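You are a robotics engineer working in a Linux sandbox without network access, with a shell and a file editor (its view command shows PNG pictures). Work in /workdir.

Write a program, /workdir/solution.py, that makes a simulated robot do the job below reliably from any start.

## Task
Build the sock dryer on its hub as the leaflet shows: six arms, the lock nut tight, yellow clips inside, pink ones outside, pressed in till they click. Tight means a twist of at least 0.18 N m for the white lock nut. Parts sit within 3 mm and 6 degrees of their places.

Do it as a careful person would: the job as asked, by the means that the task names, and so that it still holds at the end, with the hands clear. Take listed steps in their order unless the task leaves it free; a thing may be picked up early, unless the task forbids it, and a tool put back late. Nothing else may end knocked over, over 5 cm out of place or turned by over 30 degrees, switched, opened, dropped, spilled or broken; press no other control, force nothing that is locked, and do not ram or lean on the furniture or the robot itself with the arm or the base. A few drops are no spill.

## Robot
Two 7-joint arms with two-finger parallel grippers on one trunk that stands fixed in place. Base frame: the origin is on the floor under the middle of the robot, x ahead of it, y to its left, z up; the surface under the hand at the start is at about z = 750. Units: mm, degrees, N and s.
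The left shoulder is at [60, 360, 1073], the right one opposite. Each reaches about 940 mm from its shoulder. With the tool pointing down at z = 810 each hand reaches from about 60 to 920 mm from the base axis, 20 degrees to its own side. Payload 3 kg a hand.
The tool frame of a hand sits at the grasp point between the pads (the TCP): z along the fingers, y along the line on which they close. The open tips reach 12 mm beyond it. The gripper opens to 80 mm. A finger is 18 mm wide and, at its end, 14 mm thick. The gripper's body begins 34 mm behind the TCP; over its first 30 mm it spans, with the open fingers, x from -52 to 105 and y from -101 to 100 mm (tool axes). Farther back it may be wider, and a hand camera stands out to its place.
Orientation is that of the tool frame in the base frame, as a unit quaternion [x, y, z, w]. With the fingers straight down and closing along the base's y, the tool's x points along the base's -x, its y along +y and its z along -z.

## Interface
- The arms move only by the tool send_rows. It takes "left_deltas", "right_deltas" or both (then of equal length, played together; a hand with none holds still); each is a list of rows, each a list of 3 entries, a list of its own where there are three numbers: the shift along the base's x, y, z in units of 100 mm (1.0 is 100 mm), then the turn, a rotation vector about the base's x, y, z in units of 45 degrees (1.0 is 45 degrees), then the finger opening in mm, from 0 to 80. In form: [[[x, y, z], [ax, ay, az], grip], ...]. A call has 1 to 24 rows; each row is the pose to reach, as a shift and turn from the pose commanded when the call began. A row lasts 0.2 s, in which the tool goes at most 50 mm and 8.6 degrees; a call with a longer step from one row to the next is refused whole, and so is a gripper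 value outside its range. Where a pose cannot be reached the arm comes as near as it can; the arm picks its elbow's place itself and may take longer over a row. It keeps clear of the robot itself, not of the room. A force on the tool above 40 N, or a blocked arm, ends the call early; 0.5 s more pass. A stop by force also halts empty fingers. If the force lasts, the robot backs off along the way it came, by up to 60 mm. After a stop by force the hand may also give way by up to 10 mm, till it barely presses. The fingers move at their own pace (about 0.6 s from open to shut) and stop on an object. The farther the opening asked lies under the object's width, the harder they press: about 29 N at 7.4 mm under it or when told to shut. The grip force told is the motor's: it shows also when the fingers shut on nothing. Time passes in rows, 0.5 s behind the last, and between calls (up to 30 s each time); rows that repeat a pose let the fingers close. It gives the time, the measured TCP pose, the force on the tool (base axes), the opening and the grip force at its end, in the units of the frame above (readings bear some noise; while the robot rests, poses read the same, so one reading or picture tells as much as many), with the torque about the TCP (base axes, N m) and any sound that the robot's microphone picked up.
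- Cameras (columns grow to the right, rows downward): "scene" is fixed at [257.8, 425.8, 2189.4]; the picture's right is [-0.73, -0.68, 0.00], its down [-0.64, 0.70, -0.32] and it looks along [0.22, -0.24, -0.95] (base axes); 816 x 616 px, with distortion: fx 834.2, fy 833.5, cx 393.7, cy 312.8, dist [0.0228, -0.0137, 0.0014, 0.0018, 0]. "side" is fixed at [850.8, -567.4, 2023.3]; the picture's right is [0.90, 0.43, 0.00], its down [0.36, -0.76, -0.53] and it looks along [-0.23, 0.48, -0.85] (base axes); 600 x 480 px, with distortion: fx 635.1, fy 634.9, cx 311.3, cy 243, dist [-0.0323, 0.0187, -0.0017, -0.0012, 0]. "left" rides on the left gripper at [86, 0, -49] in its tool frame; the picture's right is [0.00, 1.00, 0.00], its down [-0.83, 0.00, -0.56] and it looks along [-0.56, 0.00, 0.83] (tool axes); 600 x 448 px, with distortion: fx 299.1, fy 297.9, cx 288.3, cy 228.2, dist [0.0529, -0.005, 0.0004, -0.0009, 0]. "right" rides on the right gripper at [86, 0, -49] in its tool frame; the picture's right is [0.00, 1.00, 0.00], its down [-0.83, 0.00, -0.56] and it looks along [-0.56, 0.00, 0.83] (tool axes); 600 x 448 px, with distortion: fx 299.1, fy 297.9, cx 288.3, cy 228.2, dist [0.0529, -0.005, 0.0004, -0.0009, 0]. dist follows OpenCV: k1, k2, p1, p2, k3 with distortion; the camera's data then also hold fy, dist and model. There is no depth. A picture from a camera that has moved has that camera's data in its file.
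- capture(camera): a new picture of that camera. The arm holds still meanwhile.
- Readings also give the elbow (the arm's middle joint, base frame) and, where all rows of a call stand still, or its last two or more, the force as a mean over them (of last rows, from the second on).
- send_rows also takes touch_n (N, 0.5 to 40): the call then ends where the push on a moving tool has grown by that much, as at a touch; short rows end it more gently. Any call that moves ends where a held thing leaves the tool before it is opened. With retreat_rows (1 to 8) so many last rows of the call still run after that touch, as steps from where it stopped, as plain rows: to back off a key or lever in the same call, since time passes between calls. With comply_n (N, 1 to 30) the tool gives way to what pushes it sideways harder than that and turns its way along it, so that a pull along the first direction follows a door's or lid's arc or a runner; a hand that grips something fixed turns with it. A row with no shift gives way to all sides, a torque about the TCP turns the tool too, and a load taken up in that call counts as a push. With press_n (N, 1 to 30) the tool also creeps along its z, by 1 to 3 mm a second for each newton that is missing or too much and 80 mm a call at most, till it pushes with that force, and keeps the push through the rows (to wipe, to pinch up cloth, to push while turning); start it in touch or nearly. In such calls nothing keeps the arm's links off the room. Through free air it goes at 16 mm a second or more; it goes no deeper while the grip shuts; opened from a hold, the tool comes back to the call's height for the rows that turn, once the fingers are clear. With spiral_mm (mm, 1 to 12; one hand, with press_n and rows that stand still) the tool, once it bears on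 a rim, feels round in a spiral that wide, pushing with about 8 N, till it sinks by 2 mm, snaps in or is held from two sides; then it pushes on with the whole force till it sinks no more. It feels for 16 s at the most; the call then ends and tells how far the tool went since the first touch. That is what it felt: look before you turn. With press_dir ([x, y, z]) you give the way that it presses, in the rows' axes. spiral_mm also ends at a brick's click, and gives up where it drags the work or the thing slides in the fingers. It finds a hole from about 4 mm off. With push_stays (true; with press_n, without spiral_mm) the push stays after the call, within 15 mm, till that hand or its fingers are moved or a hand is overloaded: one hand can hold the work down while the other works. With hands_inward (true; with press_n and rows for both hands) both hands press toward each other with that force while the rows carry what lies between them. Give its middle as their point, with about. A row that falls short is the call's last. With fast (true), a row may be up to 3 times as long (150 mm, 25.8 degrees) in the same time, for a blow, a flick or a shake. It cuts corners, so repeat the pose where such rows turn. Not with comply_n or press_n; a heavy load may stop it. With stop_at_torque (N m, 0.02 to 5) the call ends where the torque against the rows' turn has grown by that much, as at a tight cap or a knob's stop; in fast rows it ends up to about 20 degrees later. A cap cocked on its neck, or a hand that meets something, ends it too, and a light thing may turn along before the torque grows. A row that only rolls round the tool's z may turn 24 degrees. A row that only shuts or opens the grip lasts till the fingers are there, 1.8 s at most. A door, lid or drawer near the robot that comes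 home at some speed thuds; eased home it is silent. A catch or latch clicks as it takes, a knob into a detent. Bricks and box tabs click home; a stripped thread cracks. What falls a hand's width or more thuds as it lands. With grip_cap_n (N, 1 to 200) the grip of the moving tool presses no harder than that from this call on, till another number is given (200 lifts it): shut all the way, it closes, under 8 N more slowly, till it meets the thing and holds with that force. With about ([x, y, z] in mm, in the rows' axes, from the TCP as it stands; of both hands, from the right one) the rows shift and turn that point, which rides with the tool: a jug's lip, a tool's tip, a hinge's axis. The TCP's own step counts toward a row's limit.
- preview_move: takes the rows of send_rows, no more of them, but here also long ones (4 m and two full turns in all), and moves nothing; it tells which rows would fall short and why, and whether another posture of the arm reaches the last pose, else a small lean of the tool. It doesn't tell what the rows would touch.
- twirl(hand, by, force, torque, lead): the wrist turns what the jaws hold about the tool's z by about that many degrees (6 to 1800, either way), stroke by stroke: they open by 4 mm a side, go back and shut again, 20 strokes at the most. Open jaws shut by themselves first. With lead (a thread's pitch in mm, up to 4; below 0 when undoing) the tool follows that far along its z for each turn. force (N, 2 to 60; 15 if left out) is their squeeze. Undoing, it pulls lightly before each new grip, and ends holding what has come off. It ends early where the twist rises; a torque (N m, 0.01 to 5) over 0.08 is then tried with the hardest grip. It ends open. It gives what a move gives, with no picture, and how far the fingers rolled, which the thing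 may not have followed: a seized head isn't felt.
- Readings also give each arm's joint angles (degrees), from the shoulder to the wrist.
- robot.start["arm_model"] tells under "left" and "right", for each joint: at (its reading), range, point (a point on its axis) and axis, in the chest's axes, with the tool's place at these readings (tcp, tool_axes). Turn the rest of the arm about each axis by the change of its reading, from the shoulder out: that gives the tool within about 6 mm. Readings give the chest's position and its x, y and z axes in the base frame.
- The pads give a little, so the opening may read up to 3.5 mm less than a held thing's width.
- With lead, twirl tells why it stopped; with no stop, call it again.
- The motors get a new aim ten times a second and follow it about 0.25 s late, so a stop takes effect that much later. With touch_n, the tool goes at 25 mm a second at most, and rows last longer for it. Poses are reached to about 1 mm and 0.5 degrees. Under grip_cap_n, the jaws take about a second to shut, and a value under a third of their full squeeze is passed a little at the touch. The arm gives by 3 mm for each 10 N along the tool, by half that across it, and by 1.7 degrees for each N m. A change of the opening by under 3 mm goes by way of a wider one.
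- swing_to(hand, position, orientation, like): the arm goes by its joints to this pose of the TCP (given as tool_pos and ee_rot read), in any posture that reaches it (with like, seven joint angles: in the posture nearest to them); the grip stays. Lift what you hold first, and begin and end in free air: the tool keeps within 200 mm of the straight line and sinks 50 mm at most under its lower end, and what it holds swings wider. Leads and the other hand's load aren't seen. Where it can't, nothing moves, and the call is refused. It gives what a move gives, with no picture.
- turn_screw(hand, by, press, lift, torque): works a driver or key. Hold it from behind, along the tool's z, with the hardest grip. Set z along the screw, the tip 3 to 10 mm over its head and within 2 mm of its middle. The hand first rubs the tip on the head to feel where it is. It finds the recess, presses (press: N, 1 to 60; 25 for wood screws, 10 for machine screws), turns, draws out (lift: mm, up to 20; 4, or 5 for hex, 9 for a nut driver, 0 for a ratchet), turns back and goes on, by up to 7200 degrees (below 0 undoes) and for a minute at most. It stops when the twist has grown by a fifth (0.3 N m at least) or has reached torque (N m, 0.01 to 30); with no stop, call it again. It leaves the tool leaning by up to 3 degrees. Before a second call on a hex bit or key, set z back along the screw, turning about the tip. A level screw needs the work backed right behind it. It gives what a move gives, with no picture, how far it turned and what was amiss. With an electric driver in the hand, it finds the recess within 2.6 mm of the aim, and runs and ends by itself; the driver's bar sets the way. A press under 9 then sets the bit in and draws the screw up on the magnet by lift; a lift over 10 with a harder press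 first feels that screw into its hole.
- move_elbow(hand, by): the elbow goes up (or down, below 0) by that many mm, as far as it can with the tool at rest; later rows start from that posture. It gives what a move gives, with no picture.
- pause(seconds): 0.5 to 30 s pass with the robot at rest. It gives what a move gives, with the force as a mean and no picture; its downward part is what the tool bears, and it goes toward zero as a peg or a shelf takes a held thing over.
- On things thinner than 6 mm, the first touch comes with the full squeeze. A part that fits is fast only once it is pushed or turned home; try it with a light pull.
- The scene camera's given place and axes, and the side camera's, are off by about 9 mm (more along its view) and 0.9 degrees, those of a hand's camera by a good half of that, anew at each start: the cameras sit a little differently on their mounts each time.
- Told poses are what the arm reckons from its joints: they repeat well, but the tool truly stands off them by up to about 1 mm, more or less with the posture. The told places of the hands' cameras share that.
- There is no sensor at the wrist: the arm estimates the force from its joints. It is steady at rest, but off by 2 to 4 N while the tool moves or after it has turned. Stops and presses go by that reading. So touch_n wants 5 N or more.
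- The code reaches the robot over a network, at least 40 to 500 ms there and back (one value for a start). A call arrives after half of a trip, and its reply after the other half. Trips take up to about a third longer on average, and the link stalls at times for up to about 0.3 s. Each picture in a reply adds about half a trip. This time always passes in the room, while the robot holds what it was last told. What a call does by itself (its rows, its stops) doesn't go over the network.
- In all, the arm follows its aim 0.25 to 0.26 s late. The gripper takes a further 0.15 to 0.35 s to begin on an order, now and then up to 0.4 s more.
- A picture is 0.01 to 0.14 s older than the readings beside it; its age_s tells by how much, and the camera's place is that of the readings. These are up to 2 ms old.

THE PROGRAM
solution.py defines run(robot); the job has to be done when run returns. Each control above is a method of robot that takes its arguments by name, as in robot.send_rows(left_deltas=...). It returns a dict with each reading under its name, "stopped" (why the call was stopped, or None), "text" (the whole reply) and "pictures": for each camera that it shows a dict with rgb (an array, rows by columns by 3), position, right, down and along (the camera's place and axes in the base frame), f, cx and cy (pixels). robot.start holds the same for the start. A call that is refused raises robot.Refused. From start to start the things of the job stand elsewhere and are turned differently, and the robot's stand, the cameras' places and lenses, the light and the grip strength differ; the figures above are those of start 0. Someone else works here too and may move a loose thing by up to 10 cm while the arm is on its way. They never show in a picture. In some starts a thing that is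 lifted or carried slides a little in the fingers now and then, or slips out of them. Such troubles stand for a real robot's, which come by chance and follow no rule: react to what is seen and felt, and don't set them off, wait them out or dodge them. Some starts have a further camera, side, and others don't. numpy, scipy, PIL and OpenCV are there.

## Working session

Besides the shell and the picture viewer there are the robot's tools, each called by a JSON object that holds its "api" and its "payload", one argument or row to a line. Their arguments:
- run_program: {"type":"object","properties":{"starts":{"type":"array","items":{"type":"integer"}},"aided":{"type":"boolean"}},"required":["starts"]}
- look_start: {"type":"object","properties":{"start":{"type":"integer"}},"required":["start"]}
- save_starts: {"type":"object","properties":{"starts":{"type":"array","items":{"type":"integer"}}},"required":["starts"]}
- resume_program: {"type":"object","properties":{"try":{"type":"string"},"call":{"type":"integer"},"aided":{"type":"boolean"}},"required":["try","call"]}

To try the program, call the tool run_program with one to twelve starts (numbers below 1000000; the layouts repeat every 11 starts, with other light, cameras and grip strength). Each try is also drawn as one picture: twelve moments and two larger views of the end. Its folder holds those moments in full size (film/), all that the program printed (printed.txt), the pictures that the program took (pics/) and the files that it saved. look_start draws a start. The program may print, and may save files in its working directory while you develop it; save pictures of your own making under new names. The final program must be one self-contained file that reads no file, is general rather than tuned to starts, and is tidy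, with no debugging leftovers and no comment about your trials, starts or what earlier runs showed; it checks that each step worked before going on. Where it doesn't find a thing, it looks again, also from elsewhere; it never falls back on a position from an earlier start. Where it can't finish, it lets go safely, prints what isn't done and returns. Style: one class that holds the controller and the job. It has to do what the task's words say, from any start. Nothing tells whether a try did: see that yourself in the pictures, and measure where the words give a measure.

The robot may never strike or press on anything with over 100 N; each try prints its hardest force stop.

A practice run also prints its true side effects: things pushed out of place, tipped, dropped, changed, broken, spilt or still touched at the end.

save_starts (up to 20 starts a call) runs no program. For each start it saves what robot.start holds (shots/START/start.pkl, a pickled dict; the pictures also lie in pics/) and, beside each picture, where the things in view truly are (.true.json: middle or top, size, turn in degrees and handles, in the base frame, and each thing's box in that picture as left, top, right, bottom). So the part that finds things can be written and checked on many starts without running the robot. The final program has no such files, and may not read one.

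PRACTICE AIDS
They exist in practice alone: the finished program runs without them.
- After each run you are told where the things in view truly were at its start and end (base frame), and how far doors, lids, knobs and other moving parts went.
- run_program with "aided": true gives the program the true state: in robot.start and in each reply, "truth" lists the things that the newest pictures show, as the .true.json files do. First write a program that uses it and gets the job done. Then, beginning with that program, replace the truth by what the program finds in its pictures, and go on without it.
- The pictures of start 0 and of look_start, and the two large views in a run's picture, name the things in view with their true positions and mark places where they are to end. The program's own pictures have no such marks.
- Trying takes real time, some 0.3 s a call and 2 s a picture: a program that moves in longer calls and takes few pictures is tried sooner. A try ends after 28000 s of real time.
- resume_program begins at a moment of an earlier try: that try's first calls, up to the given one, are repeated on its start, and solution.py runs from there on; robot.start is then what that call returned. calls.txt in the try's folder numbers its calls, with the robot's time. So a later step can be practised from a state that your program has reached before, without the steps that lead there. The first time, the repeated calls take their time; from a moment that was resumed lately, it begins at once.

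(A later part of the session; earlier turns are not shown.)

```bash
cd /workdir && sed -n 760,1110p src/e_job.py
```

```text
    def check_grip(self, hand, grasp, pose):
        """Gives up a grasp unless the fingers have stopped at the part's width."""
        if not -4.5 < self.opening(hand) - grasp.site.width < 3:
            self.withdraw(hand, grasp, pose, "a part was not gripped as planned")

    def withdraw(self, hand, grasp, pose, reason=None):
        """Opens and leaves a grasp by the way it came; with a reason, because the grasp failed."""
        self.set_fingers(hand, grasp.opening)
        self.move(hand, pose @ APPROACH, pace=18)
        if reason:
            self.mishaps.append((hand.name, pose))
            raise RuntimeError(reason)

    def pick_up(self, pick):
        """Checks the part from close by, grips and lifts it."""
        hand, part, grasp = pick.hand, pick.part, pick.grasp
        self.log("PICK", part.kind.name, hand.name, to_vector(part.pose).round(), "site", grasp.site.point, grasp.site.axis.round(1), "lean", round(angle_between(grasp.pose[:3, 2], (0, 0, -1))), "twist", round(grasp.twist), "cost", round(pick.cost))  #DEV
        self.travel(hand, grasp.pose @ APPROACH, grasp.opening)
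        pose = self.see_loose(hand, part, grasp.pose)
        self.grip(hand, grasp, pose)
        out = [shift(*offset) @ pose for offset in pick.out]
        if grasp.twist and len(out) > 2:
            self.mishaps.append((hand.name, pose))
            self.move(hand, *out[:-1], pace=10)
            pose, out = out[-2], out[-1:]
        self.check_grip(hand, grasp, pose)
        if racked(part):
            self.rack_holes.append(part.pose)
        elif support(part) < TABLE_Z + 3 and not part.astray:
            self.bare_spots.append(apply(part.pose, part.kind.middle))
        hand.load, part.hold, part.grasp = part, grasp.hold, grasp
        self.move(hand, *out, pace=15)
        self.check_load(hand)

    def hand_over(self, giver, pick):
        """Passes the load to the other hand, which grips it from another side."""
        taker, part, grasp = pick.hand, pick.part, pick.grasp
        self.log("HAND OVER", part.kind.name, "to", taker.name, "site", grasp.site.point, grasp.site.axis.round(1), "lean", round(angle_between(grasp.pose[:3, 2], (0, 0, -1))), "cost", round(grasp.cost), round(pick.cost), (pick.meeting @ inverse(part.hold))[:3, 2], (pick.meeting @ grasp.pose)[:3, 2])  #DEV
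        self.park(taker)
        self.travel(giver, pick.meeting @ inverse(part.hold))
        self.see_load(giver, self.snap(giver))
        pose = part.pose @ grasp.pose
        if np.any(np.array(gap(pose, pick.meeting @ grasp.pose)) > (7, 8)):
            raise RuntimeError(f"the {part.kind.name} sits in the fingers otherwise than planned")
        self.travel(taker, pose @ shift(z=-110), grasp.opening)
        self.move(taker, pose @ APPROACH, pace=25)
        self.snap(taker)  #DEV
        self.grip(taker, grasp, pose, touch=14)
        self.check_grip(taker, grasp, pose)
        self.set_fingers(giver, part.grasp.site.width + 14)
        giver.load, taker.load, part.hold, part.grasp = None, part, grasp.hold, grasp
        self.move(giver, giver.aim @ shift(z=-90), pace=20)
        self.check_load(taker)

    @staticmethod
    def mountable(part):
        """Whether a part can be mounted as it is held; the nut has to lie on the axis that the wrist turns about."""
        centred = part.hold[2, 2] < -0.9985 and abs(apply(part.hold, (0, 0, 15))[0]) < 2
        return part.grasp.seats and (centred or part.kind is not KINDS["nut"])

    def put_down(self, hand, goal, yaw):
        """Carries the load over its goal, lines the two up by eye and lowers it till it sits."""
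        part, tries = hand.load, 0
        above, place = shift(z=part.kind.hover), goal.pose @ turn("z", yaw)
        planned = target = place @ inverse(part.hold)
        for _ in range(6):
            self.travel(hand, above @ target)
            shot, hand.idle = self.snap(hand), self.force(hand)
            self.see_load(hand, shot)
            place = self.see_goal(shot, goal) @ turn("z", yaw)
            target = place @ inverse(part.hold)
            if np.any(np.array(gap(target, planned)) > (8, 6)) or goal.final and not self.mountable(part):
                raise RuntimeError(f"the {part.kind.name} sits in the fingers otherwise than planned")
            if np.any(np.array(gap(above @ target, hand.aim)) > (4, 3)):
                continue
            if self.insert(hand, above @ target, target, goal):
                part.pose = place
                return
            self.move(hand, shift(z=5) @ hand.aim, above @ target, pace=8)
            self.check_load(hand)
            tries += 1
            if tries == 3:
                break
        self.mishaps.append((hand.name, target))
        raise RuntimeError(f"the {part.kind.name} did not go into its place")

    def insert(self, hand, start, target, goal):
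        """Lowers the load by touch, feeling for the hole if it lands on the rim. True if it went home."""
        def height():
            self.check_load(hand)
            self.log("  insert", (self.tool(hand) - target)[:3, 3], "F", self.force(hand) - hand.idle, self.heard)  #DEV
            return self.tool(hand)[2, 3] - target[2, 3]

        def press(**options):
            self.move(hand, hand.aim, hand.aim, hand.aim, press_dir=[0, 0, -1], **options)
            self.take_stock(hand)
            return height()

        self.heard = ""
        if goal.final and goal.kind is KINDS["nut"]:
            self.move(hand, start, shift(z=-10) @ target, pace=2, touch_n=6)
            return -5 < height() < 2
        self.move(hand, start, shift(z=-3 if goal.final else -0.5) @ target, pace=2.5, touch_n=11)
        high = height() > 2.2
        if high and (goal.final or goal.kind.stands) and "snap" not in self.heard:
            high = press(press_n=12, spiral_mm=4) > 2.2
        if not (goal.final and goal.kind.stands):
            return not (high and goal.final)
        if not high and "snap" not in self.heard:
            press(press_n=20)
        return "snap" in self.heard

    def let_go(self, hand):
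        """Takes the push off the part, opens and draws the fingers up."""
        part, hand.load = hand.load, None
        part.hold, opening = None, part.grasp.site.width + 12
        self.move(hand, shift(z=0.3 * max((self.force(hand) - hand.idle)[2], 0)) @ hand.aim, opening)
        self.set_fingers(hand, opening)
        self.move(hand, shift(z=36) @ hand.aim, pace=18)

    def deliver(self, plan):
        """Brings what a hand holds to its seat or its rest."""
        hand, part, goal = plan.pick.hand, plan.pick.part, plan.goal
        self.log("  to", "seat" if goal.final else "REST", goal.pose[:2, 3].round(), "cost", round(plan.cost))  #DEV
        self.put_down(hand, goal, plan.yaw)
        if not goal.final:
            self.let_go(hand)
            part.astray = True
            return
        part.seat, goal.part = goal, part
        if part.kind is KINDS["nut"]:
            hand.load = part.hold = None
            self.tighten(hand, goal)
        else:
            self.let_go(hand)
            self.see_mounted(self.snap(hand), goal)

    def tighten(self, hand, seat):
        """Screws the nut, which lies between the fingers, down onto the arms till it is tight."""
        nut, upright = seat.part, turn("z", heading(hand.aim)) @ DOWN
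        for _ in range(8):
            self.call("twirl", hand=hand.name, by=720, lead=THREAD_LEAD, torque=NUT_TORQUE)
            self.take_stock(hand)
            stiff = "torque asked for" in (self.reading["stopped"] or "")
            self.log("  twirl", self.tool(hand)[:3, 3], self.opening(hand), self.force(hand), self.joints(hand), self.heard)  #DEV
            seen = self.see_nut(self.snap(hand), nut)
            height = (nut.pose - self.hub)[2, 3] - ARM_TOP
            if stiff and height < 1.5:
                self.tight = True
                break
            if not seen:
                break
            self.move(hand, shift(*self.hub[:2, 3], nut.pose[2, 3] + 17) @ upright, pace=3, touch_n=9)
            if stiff:
                self.call("twirl", hand=hand.name, by=-360, lead=-THREAD_LEAD)
                self.take_stock(hand)
        self.set_fingers(hand, 55)
        self.move(hand, shift(z=36) @ hand.aim, pace=18)
        if not self.tight:
            raise RuntimeError("the lock nut is not yet tight")

    def return_to_nut(self):
        """Takes up the tightening again; a nut that is not seen on the stud counts as lost."""
        seat = next(seat for seat in self.seats if seat.kind is KINDS["nut"])
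        picks = self.picks(seat.part, PLAIN)
        if picks:
            hand, grasp = picks[0].hand, picks[0].grasp
            self.travel(hand, grasp.pose @ APPROACH, grasp.opening)
            if self.see_nut(self.snap(hand), seat.part):
                self.grip(hand, grasp, shift(*(seat.part.pose - grasp.pose @ grasp.hold)[:3, 3]) @ grasp.pose)
                self.tighten(hand, seat)
                return
        self.forget(seat.part)
        raise RuntimeError("the lock nut is not on the stud")

    def straighten(self, seat):
        """Swings a crooked arm back by gripping it, or its outer clip, where that ought to be. False if it cannot."""
        outer = [other.part for other in self.seats if other.base is seat][-1]
        part, place = (outer, CLIP_SITES[0]) if outer else (seat.part, ARM_SITES[1])
        for pick in self.picks(part, USUAL):
            if pick.grasp.site is place and not pick.grasp.twist:
                self.corrections += 1
                self.log("STRAIGHTEN", seat.part.pose[:2, 3].round())  #DEV
                pose = self.hub @ seat.local @ inverse(seat.part.pose) @ pick.grasp.pose
                self.travel(pick.hand, pose @ APPROACH, pick.grasp.opening + 4)
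                self.grip(pick.hand, pick.grasp, pose)
                self.withdraw(pick.hand, pick.grasp, pose)
                return True
        return False

    def bring(self, kind, parts):
        """Takes one of these parts to a seat or a rest, or else just picks it up. False if none can be gripped."""
        for choice in (USUAL, TIGHT):
            if plan := self.plan(kind, parts, choice):
                self.pick_up(plan.pick)
                self.deliver(plan)
                return True
            picks = sorted((pick for part in parts for pick in self.picks(part, choice, seating=False)),
                           key=lambda pick: pick.cost)
            if picks:
                passable = (pick for pick in picks[:80] if any(takeovers(kind, pick.grasp.hold, pick.grasp.site.width)))
                self.pick_up(next(passable, picks[0]))
                return True
        return False

    def shove(self, parts):
        """Pushes one of these parts, which cannot be gripped where they lie. False if there is no way to."""
        options = [(*option, part) for part in parts if not racked(part)
                   for option in self.shoves(part) if np.isfinite(option[0])]
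        if not options:
            return False
        _, hand, start, end, after, part = min(options, key=lambda option: option[0])
        self.log("SHOVE", part.kind.name, hand.name, to_vector(part.pose).round(), "->", to_vector(after).round(), to_vector(start @ DOWN).round(), round(_), len(options))  #DEV
        self.travel(hand, start @ APPROACH, 0)
        self.set_fingers(hand, 0)
        moved = self.see_loose(hand, part, start) @ inverse(start)
        if self.move(hand, moved @ start, moved @ end, pace=5, touch_n=10):
            part.pose = after
        self.mishaps.append((hand.name, start))
        back = shift(*4 * unit((start - end)[:3, 3])) @ hand.aim
        self.move(hand, back, back @ APPROACH, pace=15)
        self.forget(part)
        return True

    def lay_down(self, hand):
        """Sets the load down on an open spot of the bench where a part lay before, to be found anew there."""
        part, cloud, poses = hand.load, self.obstacles(), []
        for spot, yaw in product(self.bare_spots or self.around(320, (90, -90)), range(0, 360, 30)):
            pose = turn("z", yaw) @ part.grasp.pose
            lowest = min(apply(pose @ part.hold, part.kind.shape.cloud)[:, 2].min(),
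                         apply(pose, box_points(hand_boxes(50)))[..., 2].min())
            poses.append(shift(*(spot - apply(pose @ part.hold, part.kind.middle))[:2], TABLE_Z + 30 - lowest) @ pose)
        costs = self.effort(hand, poses, np.tile([0, 0, -24.0], (len(poses), 1)), [70] * len(poses), cloud, 0.3)[0]
        costs -= np.minimum(cKDTree(cloud[:, :2]).query(np.array(poses)[:, :2, 3])[0], 140)
        costs -= [3 * self.room(pose, 80, cloud + [0, 0, 30], part) for pose in poses]
        pose = poses[np.argmin(costs)]
        self.log("LAY DOWN", part.kind.name, pose[:3, 3].round(), costs.min())  #DEV
        self.travel(hand, pose)
        hand.idle = self.force(hand)
        self.move(hand, shift(z=-29) @ pose, pace=4, touch_n=8)
        part.pose = hand.aim @ part.hold
        self.let_go(hand)
        self.forget(part)

    def carry_on(self, hand):
        """Plans for a part that a hand holds: to a seat or a rest, by way of the other hand if need be."""
        part = hand.load
        grasp = SimpleNamespace(hold=part.hold, site=part.grasp.site, cost=0.0)
        picks = [SimpleNamespace(hand=hand, part=part, grasp=grasp, wrist=self.joints(hand)[6], cost=0.0)]
        seats = self.open_seats(part.kind)
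        plans = self.carries(picks, seats, TIGHT.spare) if self.mountable(part) else []
        if not plans or plans[0].cost > DETOUR:
            rests = list(self.rests(part.kind, seats))
            plans += self.carries(picks, rests, TIGHT.spare) + self.carries(list(self.meetings(hand)), seats + rests)
        if not plans:
            self.lay_down(hand)
            return
        plan = min(plans, key=lambda plan: plan.cost)
        if plan.pick.hand is not hand:
            self.hand_over(hand, plan.pick)
        self.deliver(plan)

    # ------------------------------------------------------------ the job

    def prepare(self):
        """Finds the hub, calibrates both cameras on it and surveys the bench."""
        first, shots = self.find_jig(), []
        for hand in sorted(self.hands, key=lambda hand: hand is not first):
            shots += self.calibrate(hand)
            for place in self.around(290, HANDS[hand.name] * np.array([110, 55])):
                if shot := self.look(place):
                    self.notice(shot)
                    shots.append(shot)
        self.jig = self.hub = find_legs(shots, self.jig)
        self.leaflet = find_leaflet(shots, self.jig)
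        self.log("jig", to_vector(self.jig), "leaflet", to_vector(self.leaflet))  #DEV
        self.search()
        self.surveyed = True
        self.search()

    def mount(self, kind):
        """Moves one part of a kind, first any that has gone astray."""
        if self.leads or not self.loose(kind):
            self.search()
        loose = self.loose(kind)
        for part in loose:
            if part.doubted and (pose := self.examine(kind, apply(part.pose, kind.middle), part)) is not None:
                part.pose, part.seen_from, part.astray = pose, 0, True
            part.doubted = False
        astray = [part for part in loose if part.astray]
        for parts in [astray] * (0 < len(astray) < len(loose)) + [loose] * bool(loose):
            if self.bring(kind, parts) or self.shove(parts):
                return
        raise RuntimeError(f"no further {kind.name} " + ("can be reached" if loose else "was found"))

    def step(self):
        """Does the next thing in the leaflet's order. True once nothing is left to do."""
        due = next((seat.kind for seat in self.seats if not seat.part), None)
        laden = next((hand for hand in self.hands if hand.load), None)
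        if not all(hand.calibrated for hand in self.hands):
            self.prepare()
        elif laden and laden.load.kind is due:
            self.carry_on(laden)
        elif laden:
            self.lay_down(laden)
        elif not self.tight and not self.open_seats(KINDS["nut"]):
            self.return_to_nut()
        elif due is not self.stage:
            self.inspect()
            if not (self.tight and self.corrections < 12 and any(self.straighten(seat) for seat in self.crooked())):
                self.stage = due
        elif due:
            self.mount(due)
        return self.stage is None

    def build(self):
        """Steps on till the job is done or nothing has got on for a while; then frees and clears the hands."""
        best = idle = 0
        while idle < PATIENCE:
            try:
                self.checkpoint()  #DEV
                if self.step():
                    break
            except RuntimeError as trouble:
                print(f"Planning anew: {trouble}.")
            done = sum(seat.part is not None for seat in self.seats) + self.corrections
            best, idle = max(best, done), 0 if done > best else idle + 1
        for hand, _ in product(self.hands, range(2)):
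            try:
                if hand.load:
                    self.lay_down(hand)
                self.park(hand)
            except RuntimeError as trouble:
                print(f"While clearing the hands: {trouble}.")
        self.report()

    def report(self):
        undone = [f"{count} x {kind.name} not mounted" for kind in KINDS.values()
                  if (count := sum(seat.kind is kind and not seat.part for seat in self.seats))]
        undone += ["the lock nut is not tight"] * (not self.tight)
        undone = undone or ["an arm stands a little crooked"] * bool(self.crooked())
        print("Not done: " + "; ".join(undone) + "." if undone else "The sock dryer is built.")


def run(robot):
    SockDryerJob(robot).build()
```

View /workdir/runs/013_start21/film.png

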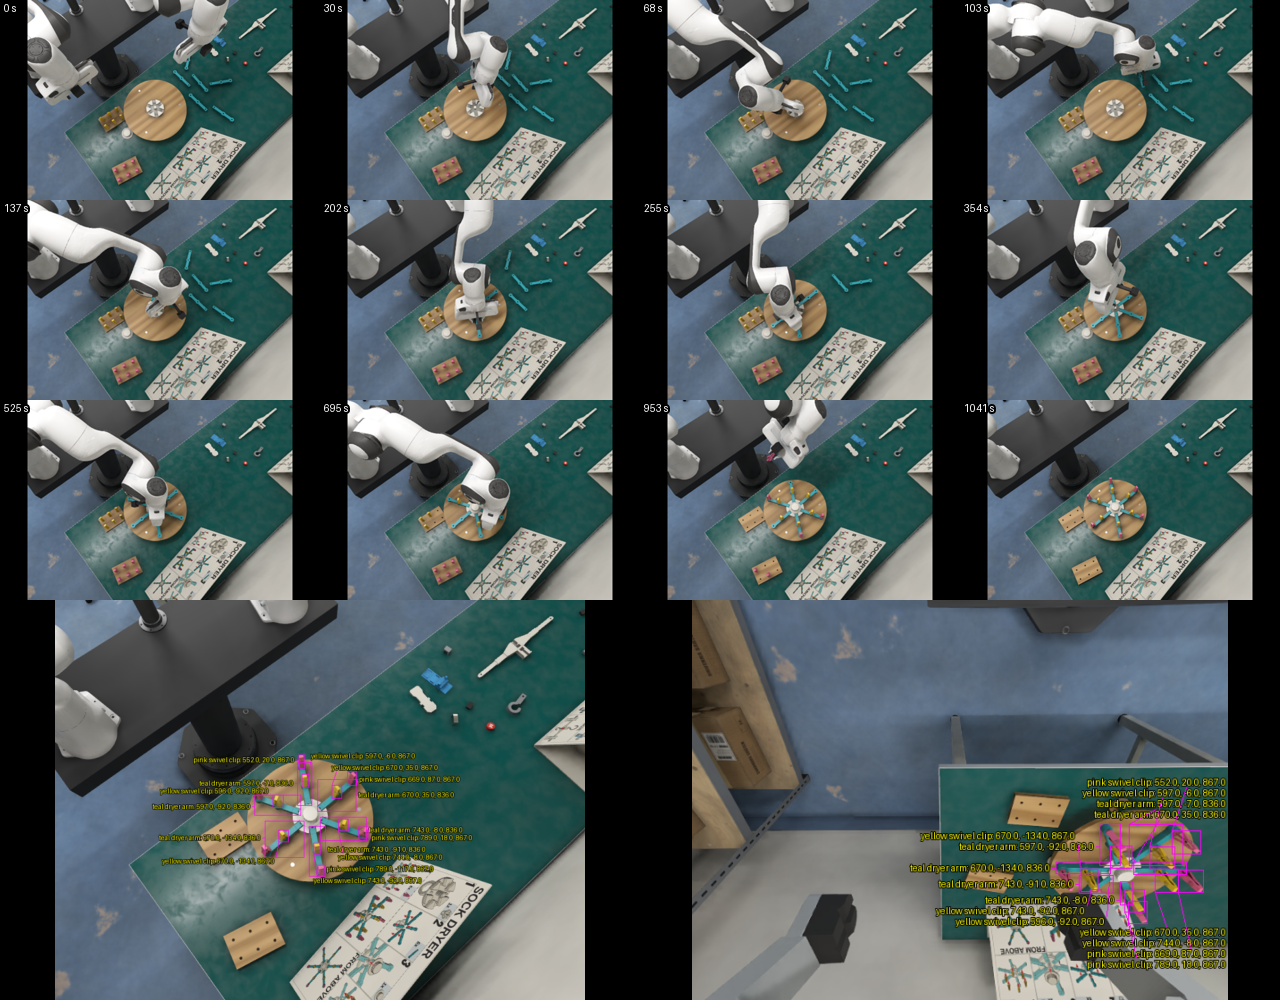

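View /workdir/runs/013_start27/film.png

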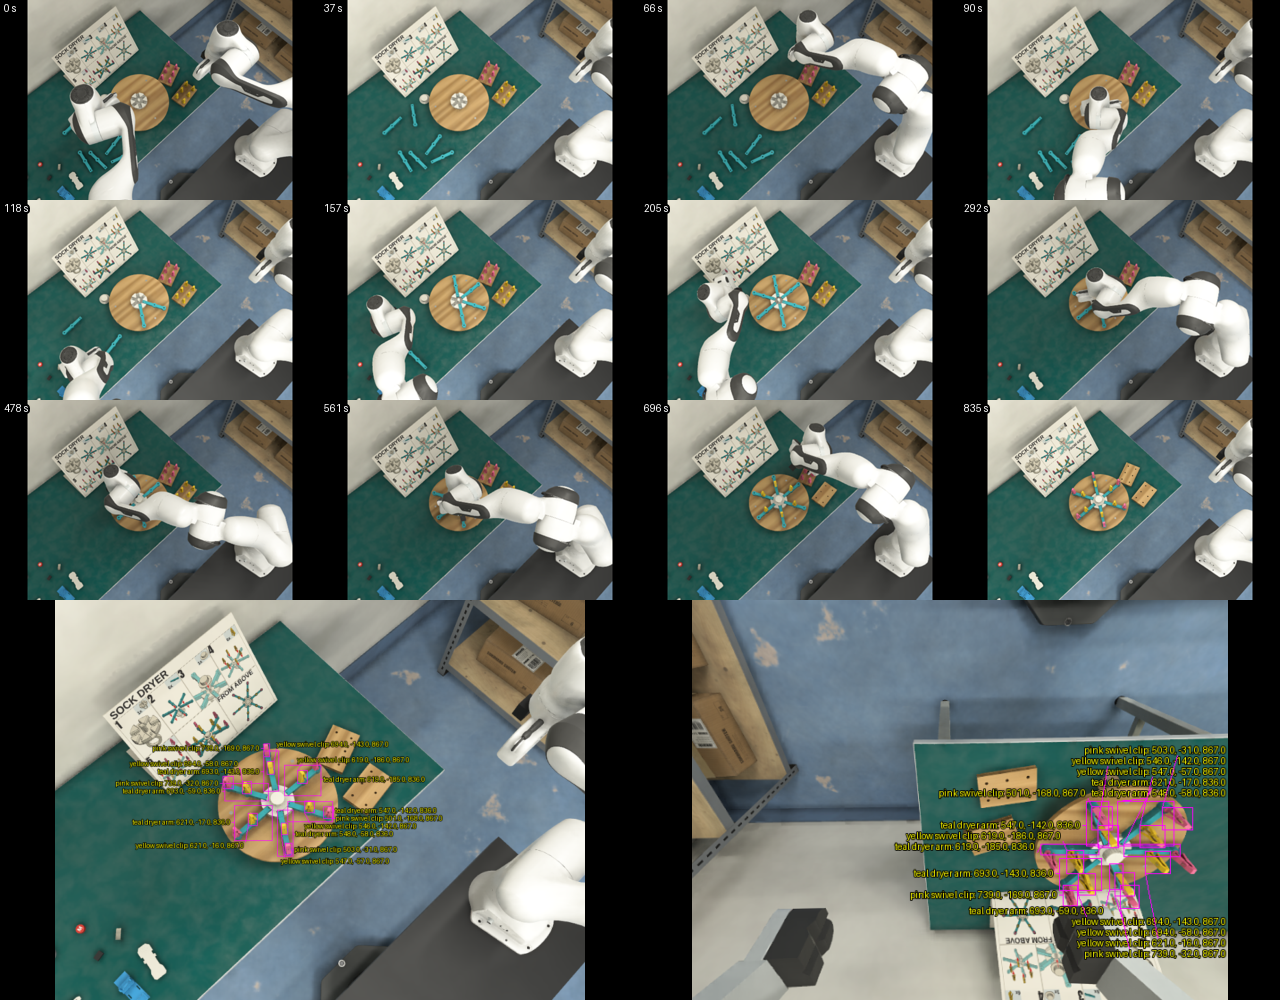

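```bash
cd /workdir && cat dev/x_nut.py; echo ------; cat dev/wrap.py; echo ------; cat dev/x_state.py; echo -----; cat dev/state.py; echo -----; cat dev/x_drop.py
```

```text
def _measure(job, hand, tag):
    s = job.snap(hand); A = KINDS['arm']; N = job.jig @ shift(z=15.4); arms = []; out = []
    for a in range(0, 360, 60):
        s.hidden = s.fingers | silhouette(s, NUT, N, 3)
        pin = job.jig @ turn('z', a) @ shift(29)
        p, sc = refit(s, A, [pin @ turn('z', d) @ shift(56) for d in (-2, 0, 2)], (.5, .5, .01, .01, .01, 3), pin, coarse=())
        arms.append(p); v = to_vector(inverse(pin) @ p @ shift(-56)); out.append('%.1f,%.1f(%.2f)' % (v[1], v[5], sc))
    for p in arms: s.hidden = s.hidden | silhouette(s, A.shape, p, 1)
    h, a = max((fit([s], HUB, job.jig @ turn('z', d), job.jig, (1, 1, .01, .01, .01, 3), fine=(3, 2, 2)) for d in (-1, 1)), key=lambda b: b[1])
    job.log(tag, 'hub', to_vector(inverse(job.jig) @ h)[[0, 1, 5]], a, out)
    return h, arms
def _run(robot):
    job = _load(_STATE, robot); hand = job.hands[1]; job.take_stock(hand); nutpose = hand.aim
    job.move(hand, 56, shift(z=36) @ hand.aim, pace=18)
    top = job.views(hand, apply(job.jig, (0, 0, 15)), 260, (20, 30))[0][2]
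    job.travel(hand, top, 80); h, arms = _measure(job, hand, 'top')
    parts = [p for p in job.parts if p.kind is KINDS['arm']]
    for k in (0, 1, 2):
        part = min(parts, key=lambda p: gap(p.pose, arms[k])[0]); part.pose = arms[k]
        pick = min([p for p in job.picks(part, True) if p.hand is hand and p.grasp.site is ARM_SITES[1] and not p.grasp.skew], key=lambda p: p.cost)
        g = pick.grasp
        job.travel(hand, shift(*g.way) @ g.pose, g.opening); job.snap(hand)
        job.move(hand, g.pose, g.pose, 0, pace=10); f0 = job.force(hand)
        pin = job.jig @ turn('z', 60 * k) @ shift(29)
        for d in (-1, -2, -3, -4, -4.5)[:3 + k]:
            job.move(hand, *[pin @ turn('z', d) @ inverse(pin) @ g.pose] * 3)
            job.log('  push', d, (job.force(hand) - f0) @ pin[:3, :3], job.reading['right_wrist_torque'], to_vector(inverse(pin) @ job.tool(hand) @ inverse(g.pose) @ pin))
        job.move(hand, 28, shift(z=36) @ hand.aim, pace=18); _measure(job, hand, 'near')
        job.travel(hand, top, 80); h, arms = _measure(job, hand, 'top')
    pose = nutpose.copy(); pose[:3, 3] = apply(job.jig, (0, 0, 15.4 + 18))
    job.travel(hand, shift(z=36) @ pose, 54); job.snap(hand); job.move(hand, pose, pose, pace=10)
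    job.call('twirl', hand='right', by=60, lead=2.5, torque=0.26); job.take_stock(hand); _measure(job, hand, 'retight')
    job.move(hand, pose, pose); job.log('open', job.reading['right_wrist_torque'])
    job.move(hand, 0); job.log('shut', job.reading['right_wrist_torque'], job.opening(hand))
    for d in (1, 2, 3, 4, 5, 6, 8, 10, 13, 16, 20, 25, 30, 40, 50):
        job.move(hand, *[pose @ turn('z', d)] * 3)
        job.log('turn', d, to_vector(inverse(pose) @ job.tool(hand))[5], job.reading['right_wrist_torque'], job.force(hand), job.opening(hand), job.heard)
        if d in (1, 10, 20, 30, 50): robot.capture(camera='right')
    job.move(hand, 56); job.log('open', job.reading['right_wrist_torque'])
    job.move(hand, shift(z=36) @ hand.aim, pace=18); job.travel(hand, top, 80); _measure(job, hand, 'top')
------


# ---- development only
import pickle as _pickle, time as _time, traceback as _tb, io as _io, base64 as _b64, zlib as _zlib
np.set_printoptions(suppress=True, linewidth=220, precision=2)
_LIMIT = dict(time=2200, idle=7, stop=None)
import builtins as _bi
def print(*a):
    with open("log.txt", "a") as f: _bi.print(*a, file=f)
    if str(a[0]).startswith(("Not done", "The sock", "Traceback", "wall", "dev abort")): _bi.print(*a)
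class _Abort(BaseException): pass
def _log(self, *a):
    print("[%d %.0fs]" % (getattr(self.robot, "count", 0), self.reading["time_s"]), *[round(float(x), 2) if isinstance(x, (float, np.floating)) else x for x in a])
def _shared():
    t = {"k" + n: k for n, k in KINDS.items()}
    t.update({"s%s%d" % (n, i): s for n, k in KINDS.items() for i, s in enumerate(k.sites)})
    return t
def _dump(job):
    ids = {id(v): k for k, v in _shared().items()}
    class P(_pickle.Pickler):
        def persistent_id(self, o): return ids.get(id(o))
    f = _io.BytesIO(); d = {k: v for k, v in vars(job).items() if k not in ("robot", "latest", "log")}
    d["reading"] = {k: v for k, v in job.reading.items() if k not in ("pictures", "truth", "arm_model")}
    P(f).dump(d)
    return _b64.b64encode(_zlib.compress(f.getvalue())).decode()
def _load(text, robot):
    class U(_pickle.Unpickler):
        def persistent_load(self, k): return _shared()[k]
    job = SockDryerJob.__new__(SockDryerJob); vars(job).update(U(_io.BytesIO(_zlib.decompress(_b64.b64decode(text)))).load())
    job.robot = robot
    return job
_seen = dict(best=0, idle=0)
def _checkpoint(self):
    with open("states.txt", "a") as f: f.write("%d %s\n" % (self.robot.count, _dump(self)))
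    n = sum(s.part is not None for s in self.seats) + self.corrections
    _seen.update(idle=0 if n > _seen["best"] else _seen["idle"] + 1, best=max(n, _seen["best"]))
    if self.reading["time_s"] > _LIMIT["time"] or _seen["idle"] > _LIMIT["idle"] or _LIMIT["stop"] and _LIMIT["stop"](self, n): raise _Abort("dev abort at %d mounted" % n)
SockDryerJob.log, SockDryerJob.checkpoint = _log, _checkpoint
class Recorder:
    def __init__(self, robot):
        self._r, self.start, self.Refused, self.count = robot, robot.start, robot.Refused, 0
        self._f = open("record.pk", "wb"); self._put("start", {}, robot.start)
    def _put(self, name, kw, r):
        r = dict(r)
        r["pictures"] = {c: {**p, "rgb": cv2.imencode(".png", np.ascontiguousarray(p["rgb"]), [cv2.IMWRITE_PNG_COMPRESSION, 1])[1]} for c, p in (r.get("pictures") or {}).items()}
        _pickle.dump((name, kw, r), self._f); self._f.flush()
    def __getattr__(self, name):
        def call(**kw):
            self.count += 1
            try: r = getattr(self._r, name)(**kw)
            except self.Refused as e:
                self._put(name, kw, {"refused": str(e)}); raise
            self._put(name, kw, r)
            skip = ("left_", "right_", "chest", "time_s", "stops so far", "left joints", "right joints", "stopped")
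            extra = [l for l in r["text"].split("\n") if not l.startswith(skip)]
            if name != "capture" and (extra or r["stopped"]): print("    [%d] %s:" % (self.count, name), (r["stopped"] or "").split(";")[0], "|", " | ".join(extra)[:300])
            return r
        return call
_run = globals().get("run")
def run(robot):
    t = _time.time()
    try: _run(Recorder(robot))
    except _Abort as e: print(e)
    except Exception: print(_tb.format_exc())
    print("wall", round(_time.time() - t), "cpu", round(_time.process_time()))
------

_STATE = "eJzNW3s8VNv7Hoxrd9UpnS46lCSSKEWzdiSVEiJUymAYY5hpZiQ5hVyrKWIklSK6SCSplGn25BLRPalExClFLpWukt/ee2Y6n9MxYzr0+f72H3s37372Wu/zPmu9613bLgSfMNkYhx1bOdPY8mQSkeHBYeM4bDmKtxeH/Zufvy89UG+DO41B0vP1p7K8iQwGMZDDHryBQXKn+TFZDH93Fieew5bHkBy2op+HABLPscJFcMxl3DhRHDvONCsZK7wVPpJDVmTLe7AC6ST0IVlPY86OaMF9ObaMKcfa2npZD3JgJysci+O2wzzkdUUj0M5rARNDFeLl8PUAJzyux+o63YZCIKEdbhXiRPcpH78YqTxfAuF6PToEuPodYu7/jeMgbrAVqSSiJ5XE4pAVyMooM/Kgf/IaiXjqJQ9vlu1qB1o1H687PU397omqaeroGyejIKEdFuFE92+OJyfpMlwle0qPks5TeTLRz4PJcUH1RAPN5LCHrfL2pVNJ1kRfEpNOdEdjr23HQRXH+yE2DhtPJXmyEBHdyURvPw5ZQ3hXltgbX8UIjK2xXf7EiJa7U6AP09bFFPpr8V/booaxUDp9gcpDufXQkmdbRmVbvgfYtckWepiG3EjUhzAvFajevt4sZm/NW8kKwknHWIV48IVXAX2+E194hXq9jxsrxJF6vx8CCX67egp+q1OE7bkIHMOzaDSqRJWF0YZ1zce3NMyZDjTV9ex2GU2H11yoGrPjSAgksotUmeOpEj7feDoAXXv/MJhD+X7/BxyMXTr3SqeyAp3m7ScmfnICR092nLhmNVfZGipRz2GQQzdBs9GjKBYSZ087o37TyVCJTyxrXn17UQB0Az32J0AJR+y7WOF20Pgh9bqxxf7QgSTkeJIAqSdffuv8JQjqvspntjv7ChzXF2/XCkv7yyEFCVBsyqdZSCAwe3i8MO7EzSTJdMTEA6b7ybyJXlgG5l4PnLzX5+9ZNdyk7I+ImOvAb7Wh0/aCNPheU5NHuX07rE2+ejG44B64Ubfr85TENqC0ptGQnroPvBnvZeqp1gqb272aPGLtXdDMsSjSnVUJtOb2mKcuuwfwDufVrU61AfJCsvfsueMAwTcRQnQHU15sZCD6wpobI5t7etoxffwRQl4MbzrHEpov8AaZYzSiB8camWREJgubn/8mK4v8GI6kRcO/0yJ5VG9JUUk/9yY3O/ooF+2s93aQkA1HO963+5BgaOE+BYtHOyFtun6dwdVbny2hTRSlDx5wsztP9oViVXKzI3L7QDldtLiiF9gXKifjLDf7aUEfKNcvY7kZJoYL+kBtGczNfrJdirih8ULzgv/bJLiPNuuWciuPne2r53xD7iiNkxJQP/ZcwuqrZ/3VcVxDl6N99UzW444KSPqJnhOU9vXRc05COHdUeXofPeuvjuZ2jtyJoUhsPIPElLyA/iMVIofiulGzpx5PNRVkasYPqbED/OMnPwAS4rk/pgjssj/uh+f/lUpEqZXI8CF5cKLZCjRPT2ava76cIGhjcSG8nHx7PoAOz7dtBfVIR6qfjafsFDSEd/Mm9pbSRA9Prgy+XpvXDKupvZhwwiAFvvhn5lfZMXdhwTLuS/P3kxyt9yt22FYgCSdaO93DWGErMDrj4OMITQUh4b+Vl/35ARCOOQ9SVtgKu3y5Yl6O4IrTy4Y+zbKBNW/fPZQS3QPu/p4kAwy04Jzklk8XTtqAkOMjGr4hOKMFX+6dn6QiXbRU3IlUbzcGkYVFTI7o7SuVwmOOB+svoFNMI+jMDerD8r8rrGyuOicy35srJ+xj9dV5xisy9nNFCh9dPktvc0ySaTQ3YdCLQ/t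N/5vC7kjVwyBKdjTk1vlZ2q2846/UMh4zm+G62dmvnso0wJ7H7I/fD3SAIm8zPqPZHjc8RbWpYyTAheSPO9EwGe5ImUPIP5wLcHwlHQJJE/joyjWhz1HGTUxD2gEeE0rfm69ewpfGUX83USlGnsqWZ3h7kZEBMe27TUd8bRaEVF7PtowV1GCleny0MkPKM0F48l2hmML3SNUmCxWhl0JryBM9XkzDlmKywf+3oow8T5JSFeNsyhEl4NLL+bsVOhaDs/bxF/fMnQ72KcOVt3OCIZFdiAO/d4NLsw3HgWirPSbHrvvxhXWYsJ4b970eE8QkVqohRYYkVS7DnebllX1YAZnUrdyduG0TX1RwibNfCCYdWxo4l3+6dlPqpcEBglhEJkDOBa1mzNplUHZoluqMR/58rECrSYAi5SY78222QNZ5mbFv4+h8zPM/OGLtosiIIoDZN8UJYm35H2owEOzymTRxQQF8516YfPDdv2uwwQmOuZ8b78DD9d1ov7UeghcqGI6YUd0G1sTpFg1rugmbQarfZMe2AzeNR0xj3aOwcsmVvNebW4Ahe75146wyEKA5q1V2+1M4ZUWd8pvQCnh0Y23tfqgdRJ1bHPIA0erscs5pVGsPF7NsVNNcBc5bdCwIZ4+1JWQlcIS80ppsI7bmQteqFAcbU8cs+SuSV7QU/+mmjp2DJaBEaynLbJcwDH3VXXcMzpk+3K/UV8/mS00TaSp9oUyHmjo+Gt8HymbeAVPH8mFSsBBWBPUU39Q+KoI7k+JNE/376vmOcqppYurIn+j5wNmUPnoOUSCbZAT691GLhHzbYJLe5mbaR0V6MvDKQxedPlhAypkm2spegrqGXPgLSxr+QJQ05Os7yOUSipgfD+iNUotnieDRu+Kf+3joxn7LmDcgsfzJnGMvmsHbRNfq6ox6gVqPJAbF/+CGW0gqbkun19iOY8Lvxze97LzAghfTNG63e32Fp4XPKZ44hAlumJ8taUBwifGenuc3ecB/xVo1Vy+R5WfNq1mhVsQC3rm+OgstPIBrnk3aUwTn4L9g5Oy/WuBeIvHvoNRFk+slObn03uRG+901cKvCxqOUtNdAJ7N6R1xMIIxlaRACzbpRvoOT+hrUOVnfure7Bhgs3s0NvcsRKrgUClufYRwclADYwzapZcVQgc3SR3lTvrXDz9ZuNdHQ2yWdck0Swyi7TmHsCDvA9bh0qHZTM8xyufbEt/sZ/MLjXd6JcAfIOF32IlrQ4ToZHbtGLge4v/ZsTv20GLimD41e3JEM4zriMm/lqcHzVlRd9UOeW2T+POrppmbwPNfIeKSLtDUKiS2PVMzCLa3o1RHex9vPg8NW9AkkUam0AI4tG0+nMUkSSy6Z/Ckh6AI9Qfb3x5bJi8FawvuLU6ac4D0fEdLZ7RAAxUdceYDYYUN3dQwHb7Bt3hTVQIhtXnfU9TmRP9LYXSfS+QRB4/rY2UZRDTybA196UNzo0qKunnYpX5/hmSQiC9mm48k0KrpdV2aSSH4bPBk0pK7FsxWYSLlLZHDiEY/NlSozj0X+rseAOJEIl7+LNQpHBoejJCAnW8o+5CyJ8/q3MxYZv0BGbvc6WX2rPNikbv6NopJi3jx2Fv/byC2QRbIvagfHhkzHcFomckcs1tYQ1Kkj7XDarvwM2zHHxs/hE4reEBtnj6nlKdG/YpyvFi2RwXVIx5mSjDhpTTmMnY+gvqeiXiMEHyle/hrJYvaH4JaSxU0uqu0gxqR0xtyDt+D1+54klpbc5LGyp0/sadkCOX6uQO1ADW+J4RoVDkT9eb2QUGi/5MieMBL/Wk7quWxKGeFiF3Ou37rrPO3ybxjB7YebP0srqniCqhobh8+dwOoPwYXOcmD2onbw12az3ZOgCljpa47MxC0FvHcBiYZ3dTZDDVsXoXbg/EkWw6lHV5zVdS8hrIk8WFwyz4v/p/3MuMQrZwnT0qeuod4r5fmv78EI2jvzW/tPsNX9pF5hfb+G6JgV/KkWM1pBeNBnruaKavgFLsv0xOg83uqE9THF+EDoxnPMDuIsYAzXvS1ZdtXc24SwnLFD3x2h8r9Vy+fquSfzhk/VKHy17A5P951AQa0paU39Jxh/rGKRz4d+DdEordal2eNeA258l/7xA09h1+o1+ws64nnVbS4flxQGQfVzMDuYufc1htvrq6F36kMZQWezCwhqoPBHOlbpjgw+x5tTXzPt2oRS3gk3gYKZxvNx/Z+DKg9idzLV/XslyJb3oXv7+XD65jh6QazFkYZ2OEJjwjfTjPPwhNXfus7QCnibKyJuhuqEQurqLd2IHTjs3YzhSpxMdM9cfEd4z6RNGT3Uh39kH2enKr6Cpxm0xJYe8o4QEN6EcbyvEvus/yJyWHKvA6/59S7iU6lE/GrQrHU7tx1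EaO6y5EZdhTe4DlKZ4H+bl523h/KBGQq5xSWhdoA3e4HhUnNfUqjceoL2lwgTOws6/7NH4ALNbyUEpdaSxtITz3gmJwWLh5WPXnH/CaqUDl7TpELvD0He27PQ/s/t8CLXmXNnEdLh8KqcJatw+3knLuS9K4vbDmWq/I7aQTk3DcN5bHtx1M2ojfBJpvUPyitv/qpZcqBK7Qwv8b6uOazVRogqeIMRjJtJHd7/UeoqW2mTpt8vggZVRS/x4e2gLmfv5dUzr8E9vqtCJsen8g4C3ay66u2Q5oQ41A7KuwsxXFPCwVoFo5uE5GZDC3kPGl8mpSe+OzyAZ1izdNmdyJu85imCaeg36fIAEDR8tPLZ4Pv9Ioj3NNNaZN8GqGor5TvJlfAj2c1HR5Bv8kI9bPe6ckMhoyO2qB3cogpwSUUlQ0+cKibkyJ5roiky+Wv5FMUyyxLCSyrOUevjDZ7KFUEitYqfqdh/gt0Kh9ueqm/sPc/gffz8WVKkmV/1t1qs5t6ws58UHSKDHEKSXQUU2fIB3h4sMsdK87+pGTNp0vNRWa3APXV6Suabh3BsV3xpQSKLt2fZ6QOvNMKg50Rt1A7S/CZguNmXemKPbXlAiJqfSRjqz+BvPDozQvcdj6d9D1qqqVLJYxsI1PQbB3/qf8KxnLt7RaNt78sioiaR4SuFmo/SL79MyW0B49Uvv81QqAdjahv9657d563DN2VRE7ZDR5UxO7zWjovh4oNftk/cf5HgbNSWoVwyEQqVCzC/rV1JoD8NLAXkc4QmWwHFnZPiC6T9yztG8Z/66MlKo4+4obhpXkFx2O7tYoci/Uju+czu8WKHInaR9rMBvBsR2fRYs+U9vf2IVE40G+9OY7I4liKYv1tv4n3M2jO6IcVFIB5FHaFrNfTHQSpdEKB7uKkvz7XA7S00XRYShFHbtmUbF53n2RYycQs7gyDjGswOr+kU4IqVZR6G7j7Oaxz96ab910lQln71R7k/83l2zy2sLoxlEFjVgpxq4QLvlvnVChaFNXdV5LfAw72U9D59rPuuUG6u0n16UxCkKrDDxUKc6D5/jJVJl92EAVGQskAWlYeAnKMpADn3IR3/NKQ9rsVtAKS7X7LosrkJDWTVry3s6GmHr8gZxqkmRxOeBKbwTy4KgWQMnVE7wDWqYbjUqMEnIb1qnsaj9yb6PFfonuVbGZZuNWGMR4x5zq1dhC7bbkw6L9eGS7988hHX1o3r2GkGTuWpnELfx4qaZU9aWj1rYQiUKbCD1jUCnOj+I6tOutnjPr6E+UXSbaXblE3bum4ApFvzJLeAeKoFfr78gFnDqHo49VJYyi29FELXiCSb2V1B0JX2JNQOXPcKcClx7V/DaSU8+yFf6uP1HKEHnQmXV+3kEoaGL3blBvN5yjsEsy6RFJTUU/eLpWsR5EN4kjA/ipo1vgMeGr0MgoR2IMyv3++zbh7ZMnO04/9EOhVDE4uOnQMh3cqk4V6Z+r7wNTr3zFsk5LI6bYRXTiWETauuwfZmIVCADmaHR4fpk1Gc9aZq1oKecsK+tzZfzC4u5De27FiUqVpBWPBq3DcAlfBqHgqWvMonNszuXy0dcSU2m2DR7BI1qyirWkWFvs86eIe1ACe6vxN64vj+wEL+/0K6aPKFZUERxAGQ7nhqcp3u7RZwJGnYlqqMOrjQ8Wbn9ENPCPwqU96QfduhUSWVgYgdhFTHYLiqUvtazcvvCXKnD3hzGlZDDfbpF5hwB09nPaGhp62NlxReh0m3bsZyp0+/WrpCwRoGxgjXNFGz88qqFr9AqhU14Roown3v1mLx9uph/5tZN7VHNXPvoR+lI7Hl0Veo2OtgihFipCSip/XoaSN6skJP4bI/xum3flV1/d1gYN+01Uq5wZAQp//y/klczvHxZ1VKyjlyl2scF0rIOU4PkZyz9ic4Uf5ET1Lwkm6HJI5X/Dz+2seQeF6nbtmZH3ziIJbXx7AVFb+Gl3R6iSuqyWnrWyAJRXX1ugeqdhKK6rx1SFG97md4mQ+oXuJ4Dd2z3bFLI1Asr3Q/dYtpSgZ8cbwWVr0n/Rpe0uklbhtLdidGSdrGMs+VuA6TsI1VVEO2sT/Fa8aA6iWOV2mtwblt3WFieZU3mNrFOhvwxfEi1Bwl/Jxe0vKSTi9xC/kX74J3khbyw0lnTidJWMi3ZVs5ffqpvBEzoHqJ46Xv89uS+J4wsbyO3/VboGbrIpbXm9bH6R9+CS/p9BK3Uw36OqFQ0k51iPuwjTMl7FTlVyM71Z8ah6sHVC9xvD5v3FNMWCyeV3LoDqcZBC+xvEaUKXv83PySlpd0eonbno7g0ZwkbU9PX3s8X9L2tNwd2Z7+1Dj0HlC9xPEqj9/g81wnUCyv4TYvpwy76CKW12OdmtKB4oVUx1QSEfv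/OWxFX28mmUgXfDjRIYnZyeVOL7dcaIHxWCv1IM34eVfG3sOmmrX4C6rJLEhkF+LAIOyjob3cQgeDVr4VSexHRFrFB88cP7dHKmaIKxJ9FLUpekr0oZPuKgPnN9O3Qz+2KfoXkVp5WDvYa6B81JL4p2x4iWXty6fwKWE8YxTir26N5cNFq6YZRsgEQvTuxqorxc2wjDCe+I0+g+CcG3BMoYvRp4aN0B4Mf+e776Ox9trg3GM98XLWMb/Ux4aX7/Lf3AgX66PZ3XCOnRdtgHwksVUYRHefDWQalYQOUH+9/wNgBOwR"
-----


import io as _io, pickle as _pickle, base64 as _b64, zlib as _zlib
def _shared():
    t = {"k" + n: k for n, k in KINDS.items()}
    t.update({"s%s%d" % (n, i): s for n, k in KINDS.items() for i, s in enumerate(k.sites)})
    return t
def _dump(job):
    ids = {id(v): k for k, v in _shared().items()}
    class P(_pickle.Pickler):
        def persistent_id(self, o): return ids.get(id(o))
    f = _io.BytesIO(); P(f).dump({k: v for k, v in vars(job).items() if k not in ("robot", "reading", "latest", "log")})
    return _b64.b64encode(_zlib.compress(f.getvalue())).decode()
def _load(text, robot):
    class U(_pickle.Unpickler):
        def persistent_load(self, k): return _shared()[k]
    job = SockDryerJob.__new__(SockDryerJob); vars(job).update(U(_io.BytesIO(_zlib.decompress(_b64.b64decode(text)))).load())
    job.robot, job.reading, job.latest = robot, robot.start, None
    return job
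-----

# staged drops: the fingers are opened in the middle of a lift or a carry
_LIMIT.update(time=2600, idle=8)
_PLAN = dict(arm=1, nut=0.5, yellow=1, pink=1)
class Dropper:
    def __init__(self, robot):
        self._r, self.start, self.Refused = robot, robot.start, robot.Refused
        self.rng = np.random.default_rng(int(_time.time() * 1000) % 100000 + int(abs(robot.start["left_tool_pos"][0]) * 10))
        self.due = {}
        for n, c in _PLAN.items():
            c = int(c) + (self.rng.random() < c % 1)
            self.due[KINDS[n].name] = set(self.rng.choice(KINDS[n].count, c, replace=False).tolist())
        self.early = self.rng.random() < 0.25
    @property
    def count(self): return self._r.count
    def __getattr__(self, name): return getattr(self._r, name)
    def send_rows(self, **kw):
        h = "left" if "left_deltas" in kw else "right"; job = self.job; hand = job.hands[h == "right"]; rows = kw[h + "_deltas"]; part = hand.load
        if part and len(kw) == 1 and len(rows) > (3 if self.early else 7) and rows[-1][2] == 0:
            n = sum(s.part is not None and s.kind is part.kind for s in job.seats)
            if n in self.due[part.kind.name]:
                self.due[part.kind.name].discard(n); self.early = self.rng.random() < 0.25
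                k = int(self.rng.integers(1, len(rows) - 2)); w = part.grasp.site.width + 8
                rows = rows[:k] + [[a, b, w] for a, b, _ in rows[k:k + 3]]
                self._r.send_rows(**{h + "_deltas": rows[:23] + rows[:23][-1:]})
                for _ in range(2): r = self._r.send_rows(**{h + "_deltas": [[[0, 0, 0], [0, 0, 0], 0]]})
                print("  ** STAGED DROP", part.kind.name, r[h + "_tool_pos"])
                return {**r, "stopped": "staged"}
        return self._r.send_rows(**kw)
def _run(robot):
    d = Dropper(robot); d.job = SockDryerJob(d); d.job.build()
```

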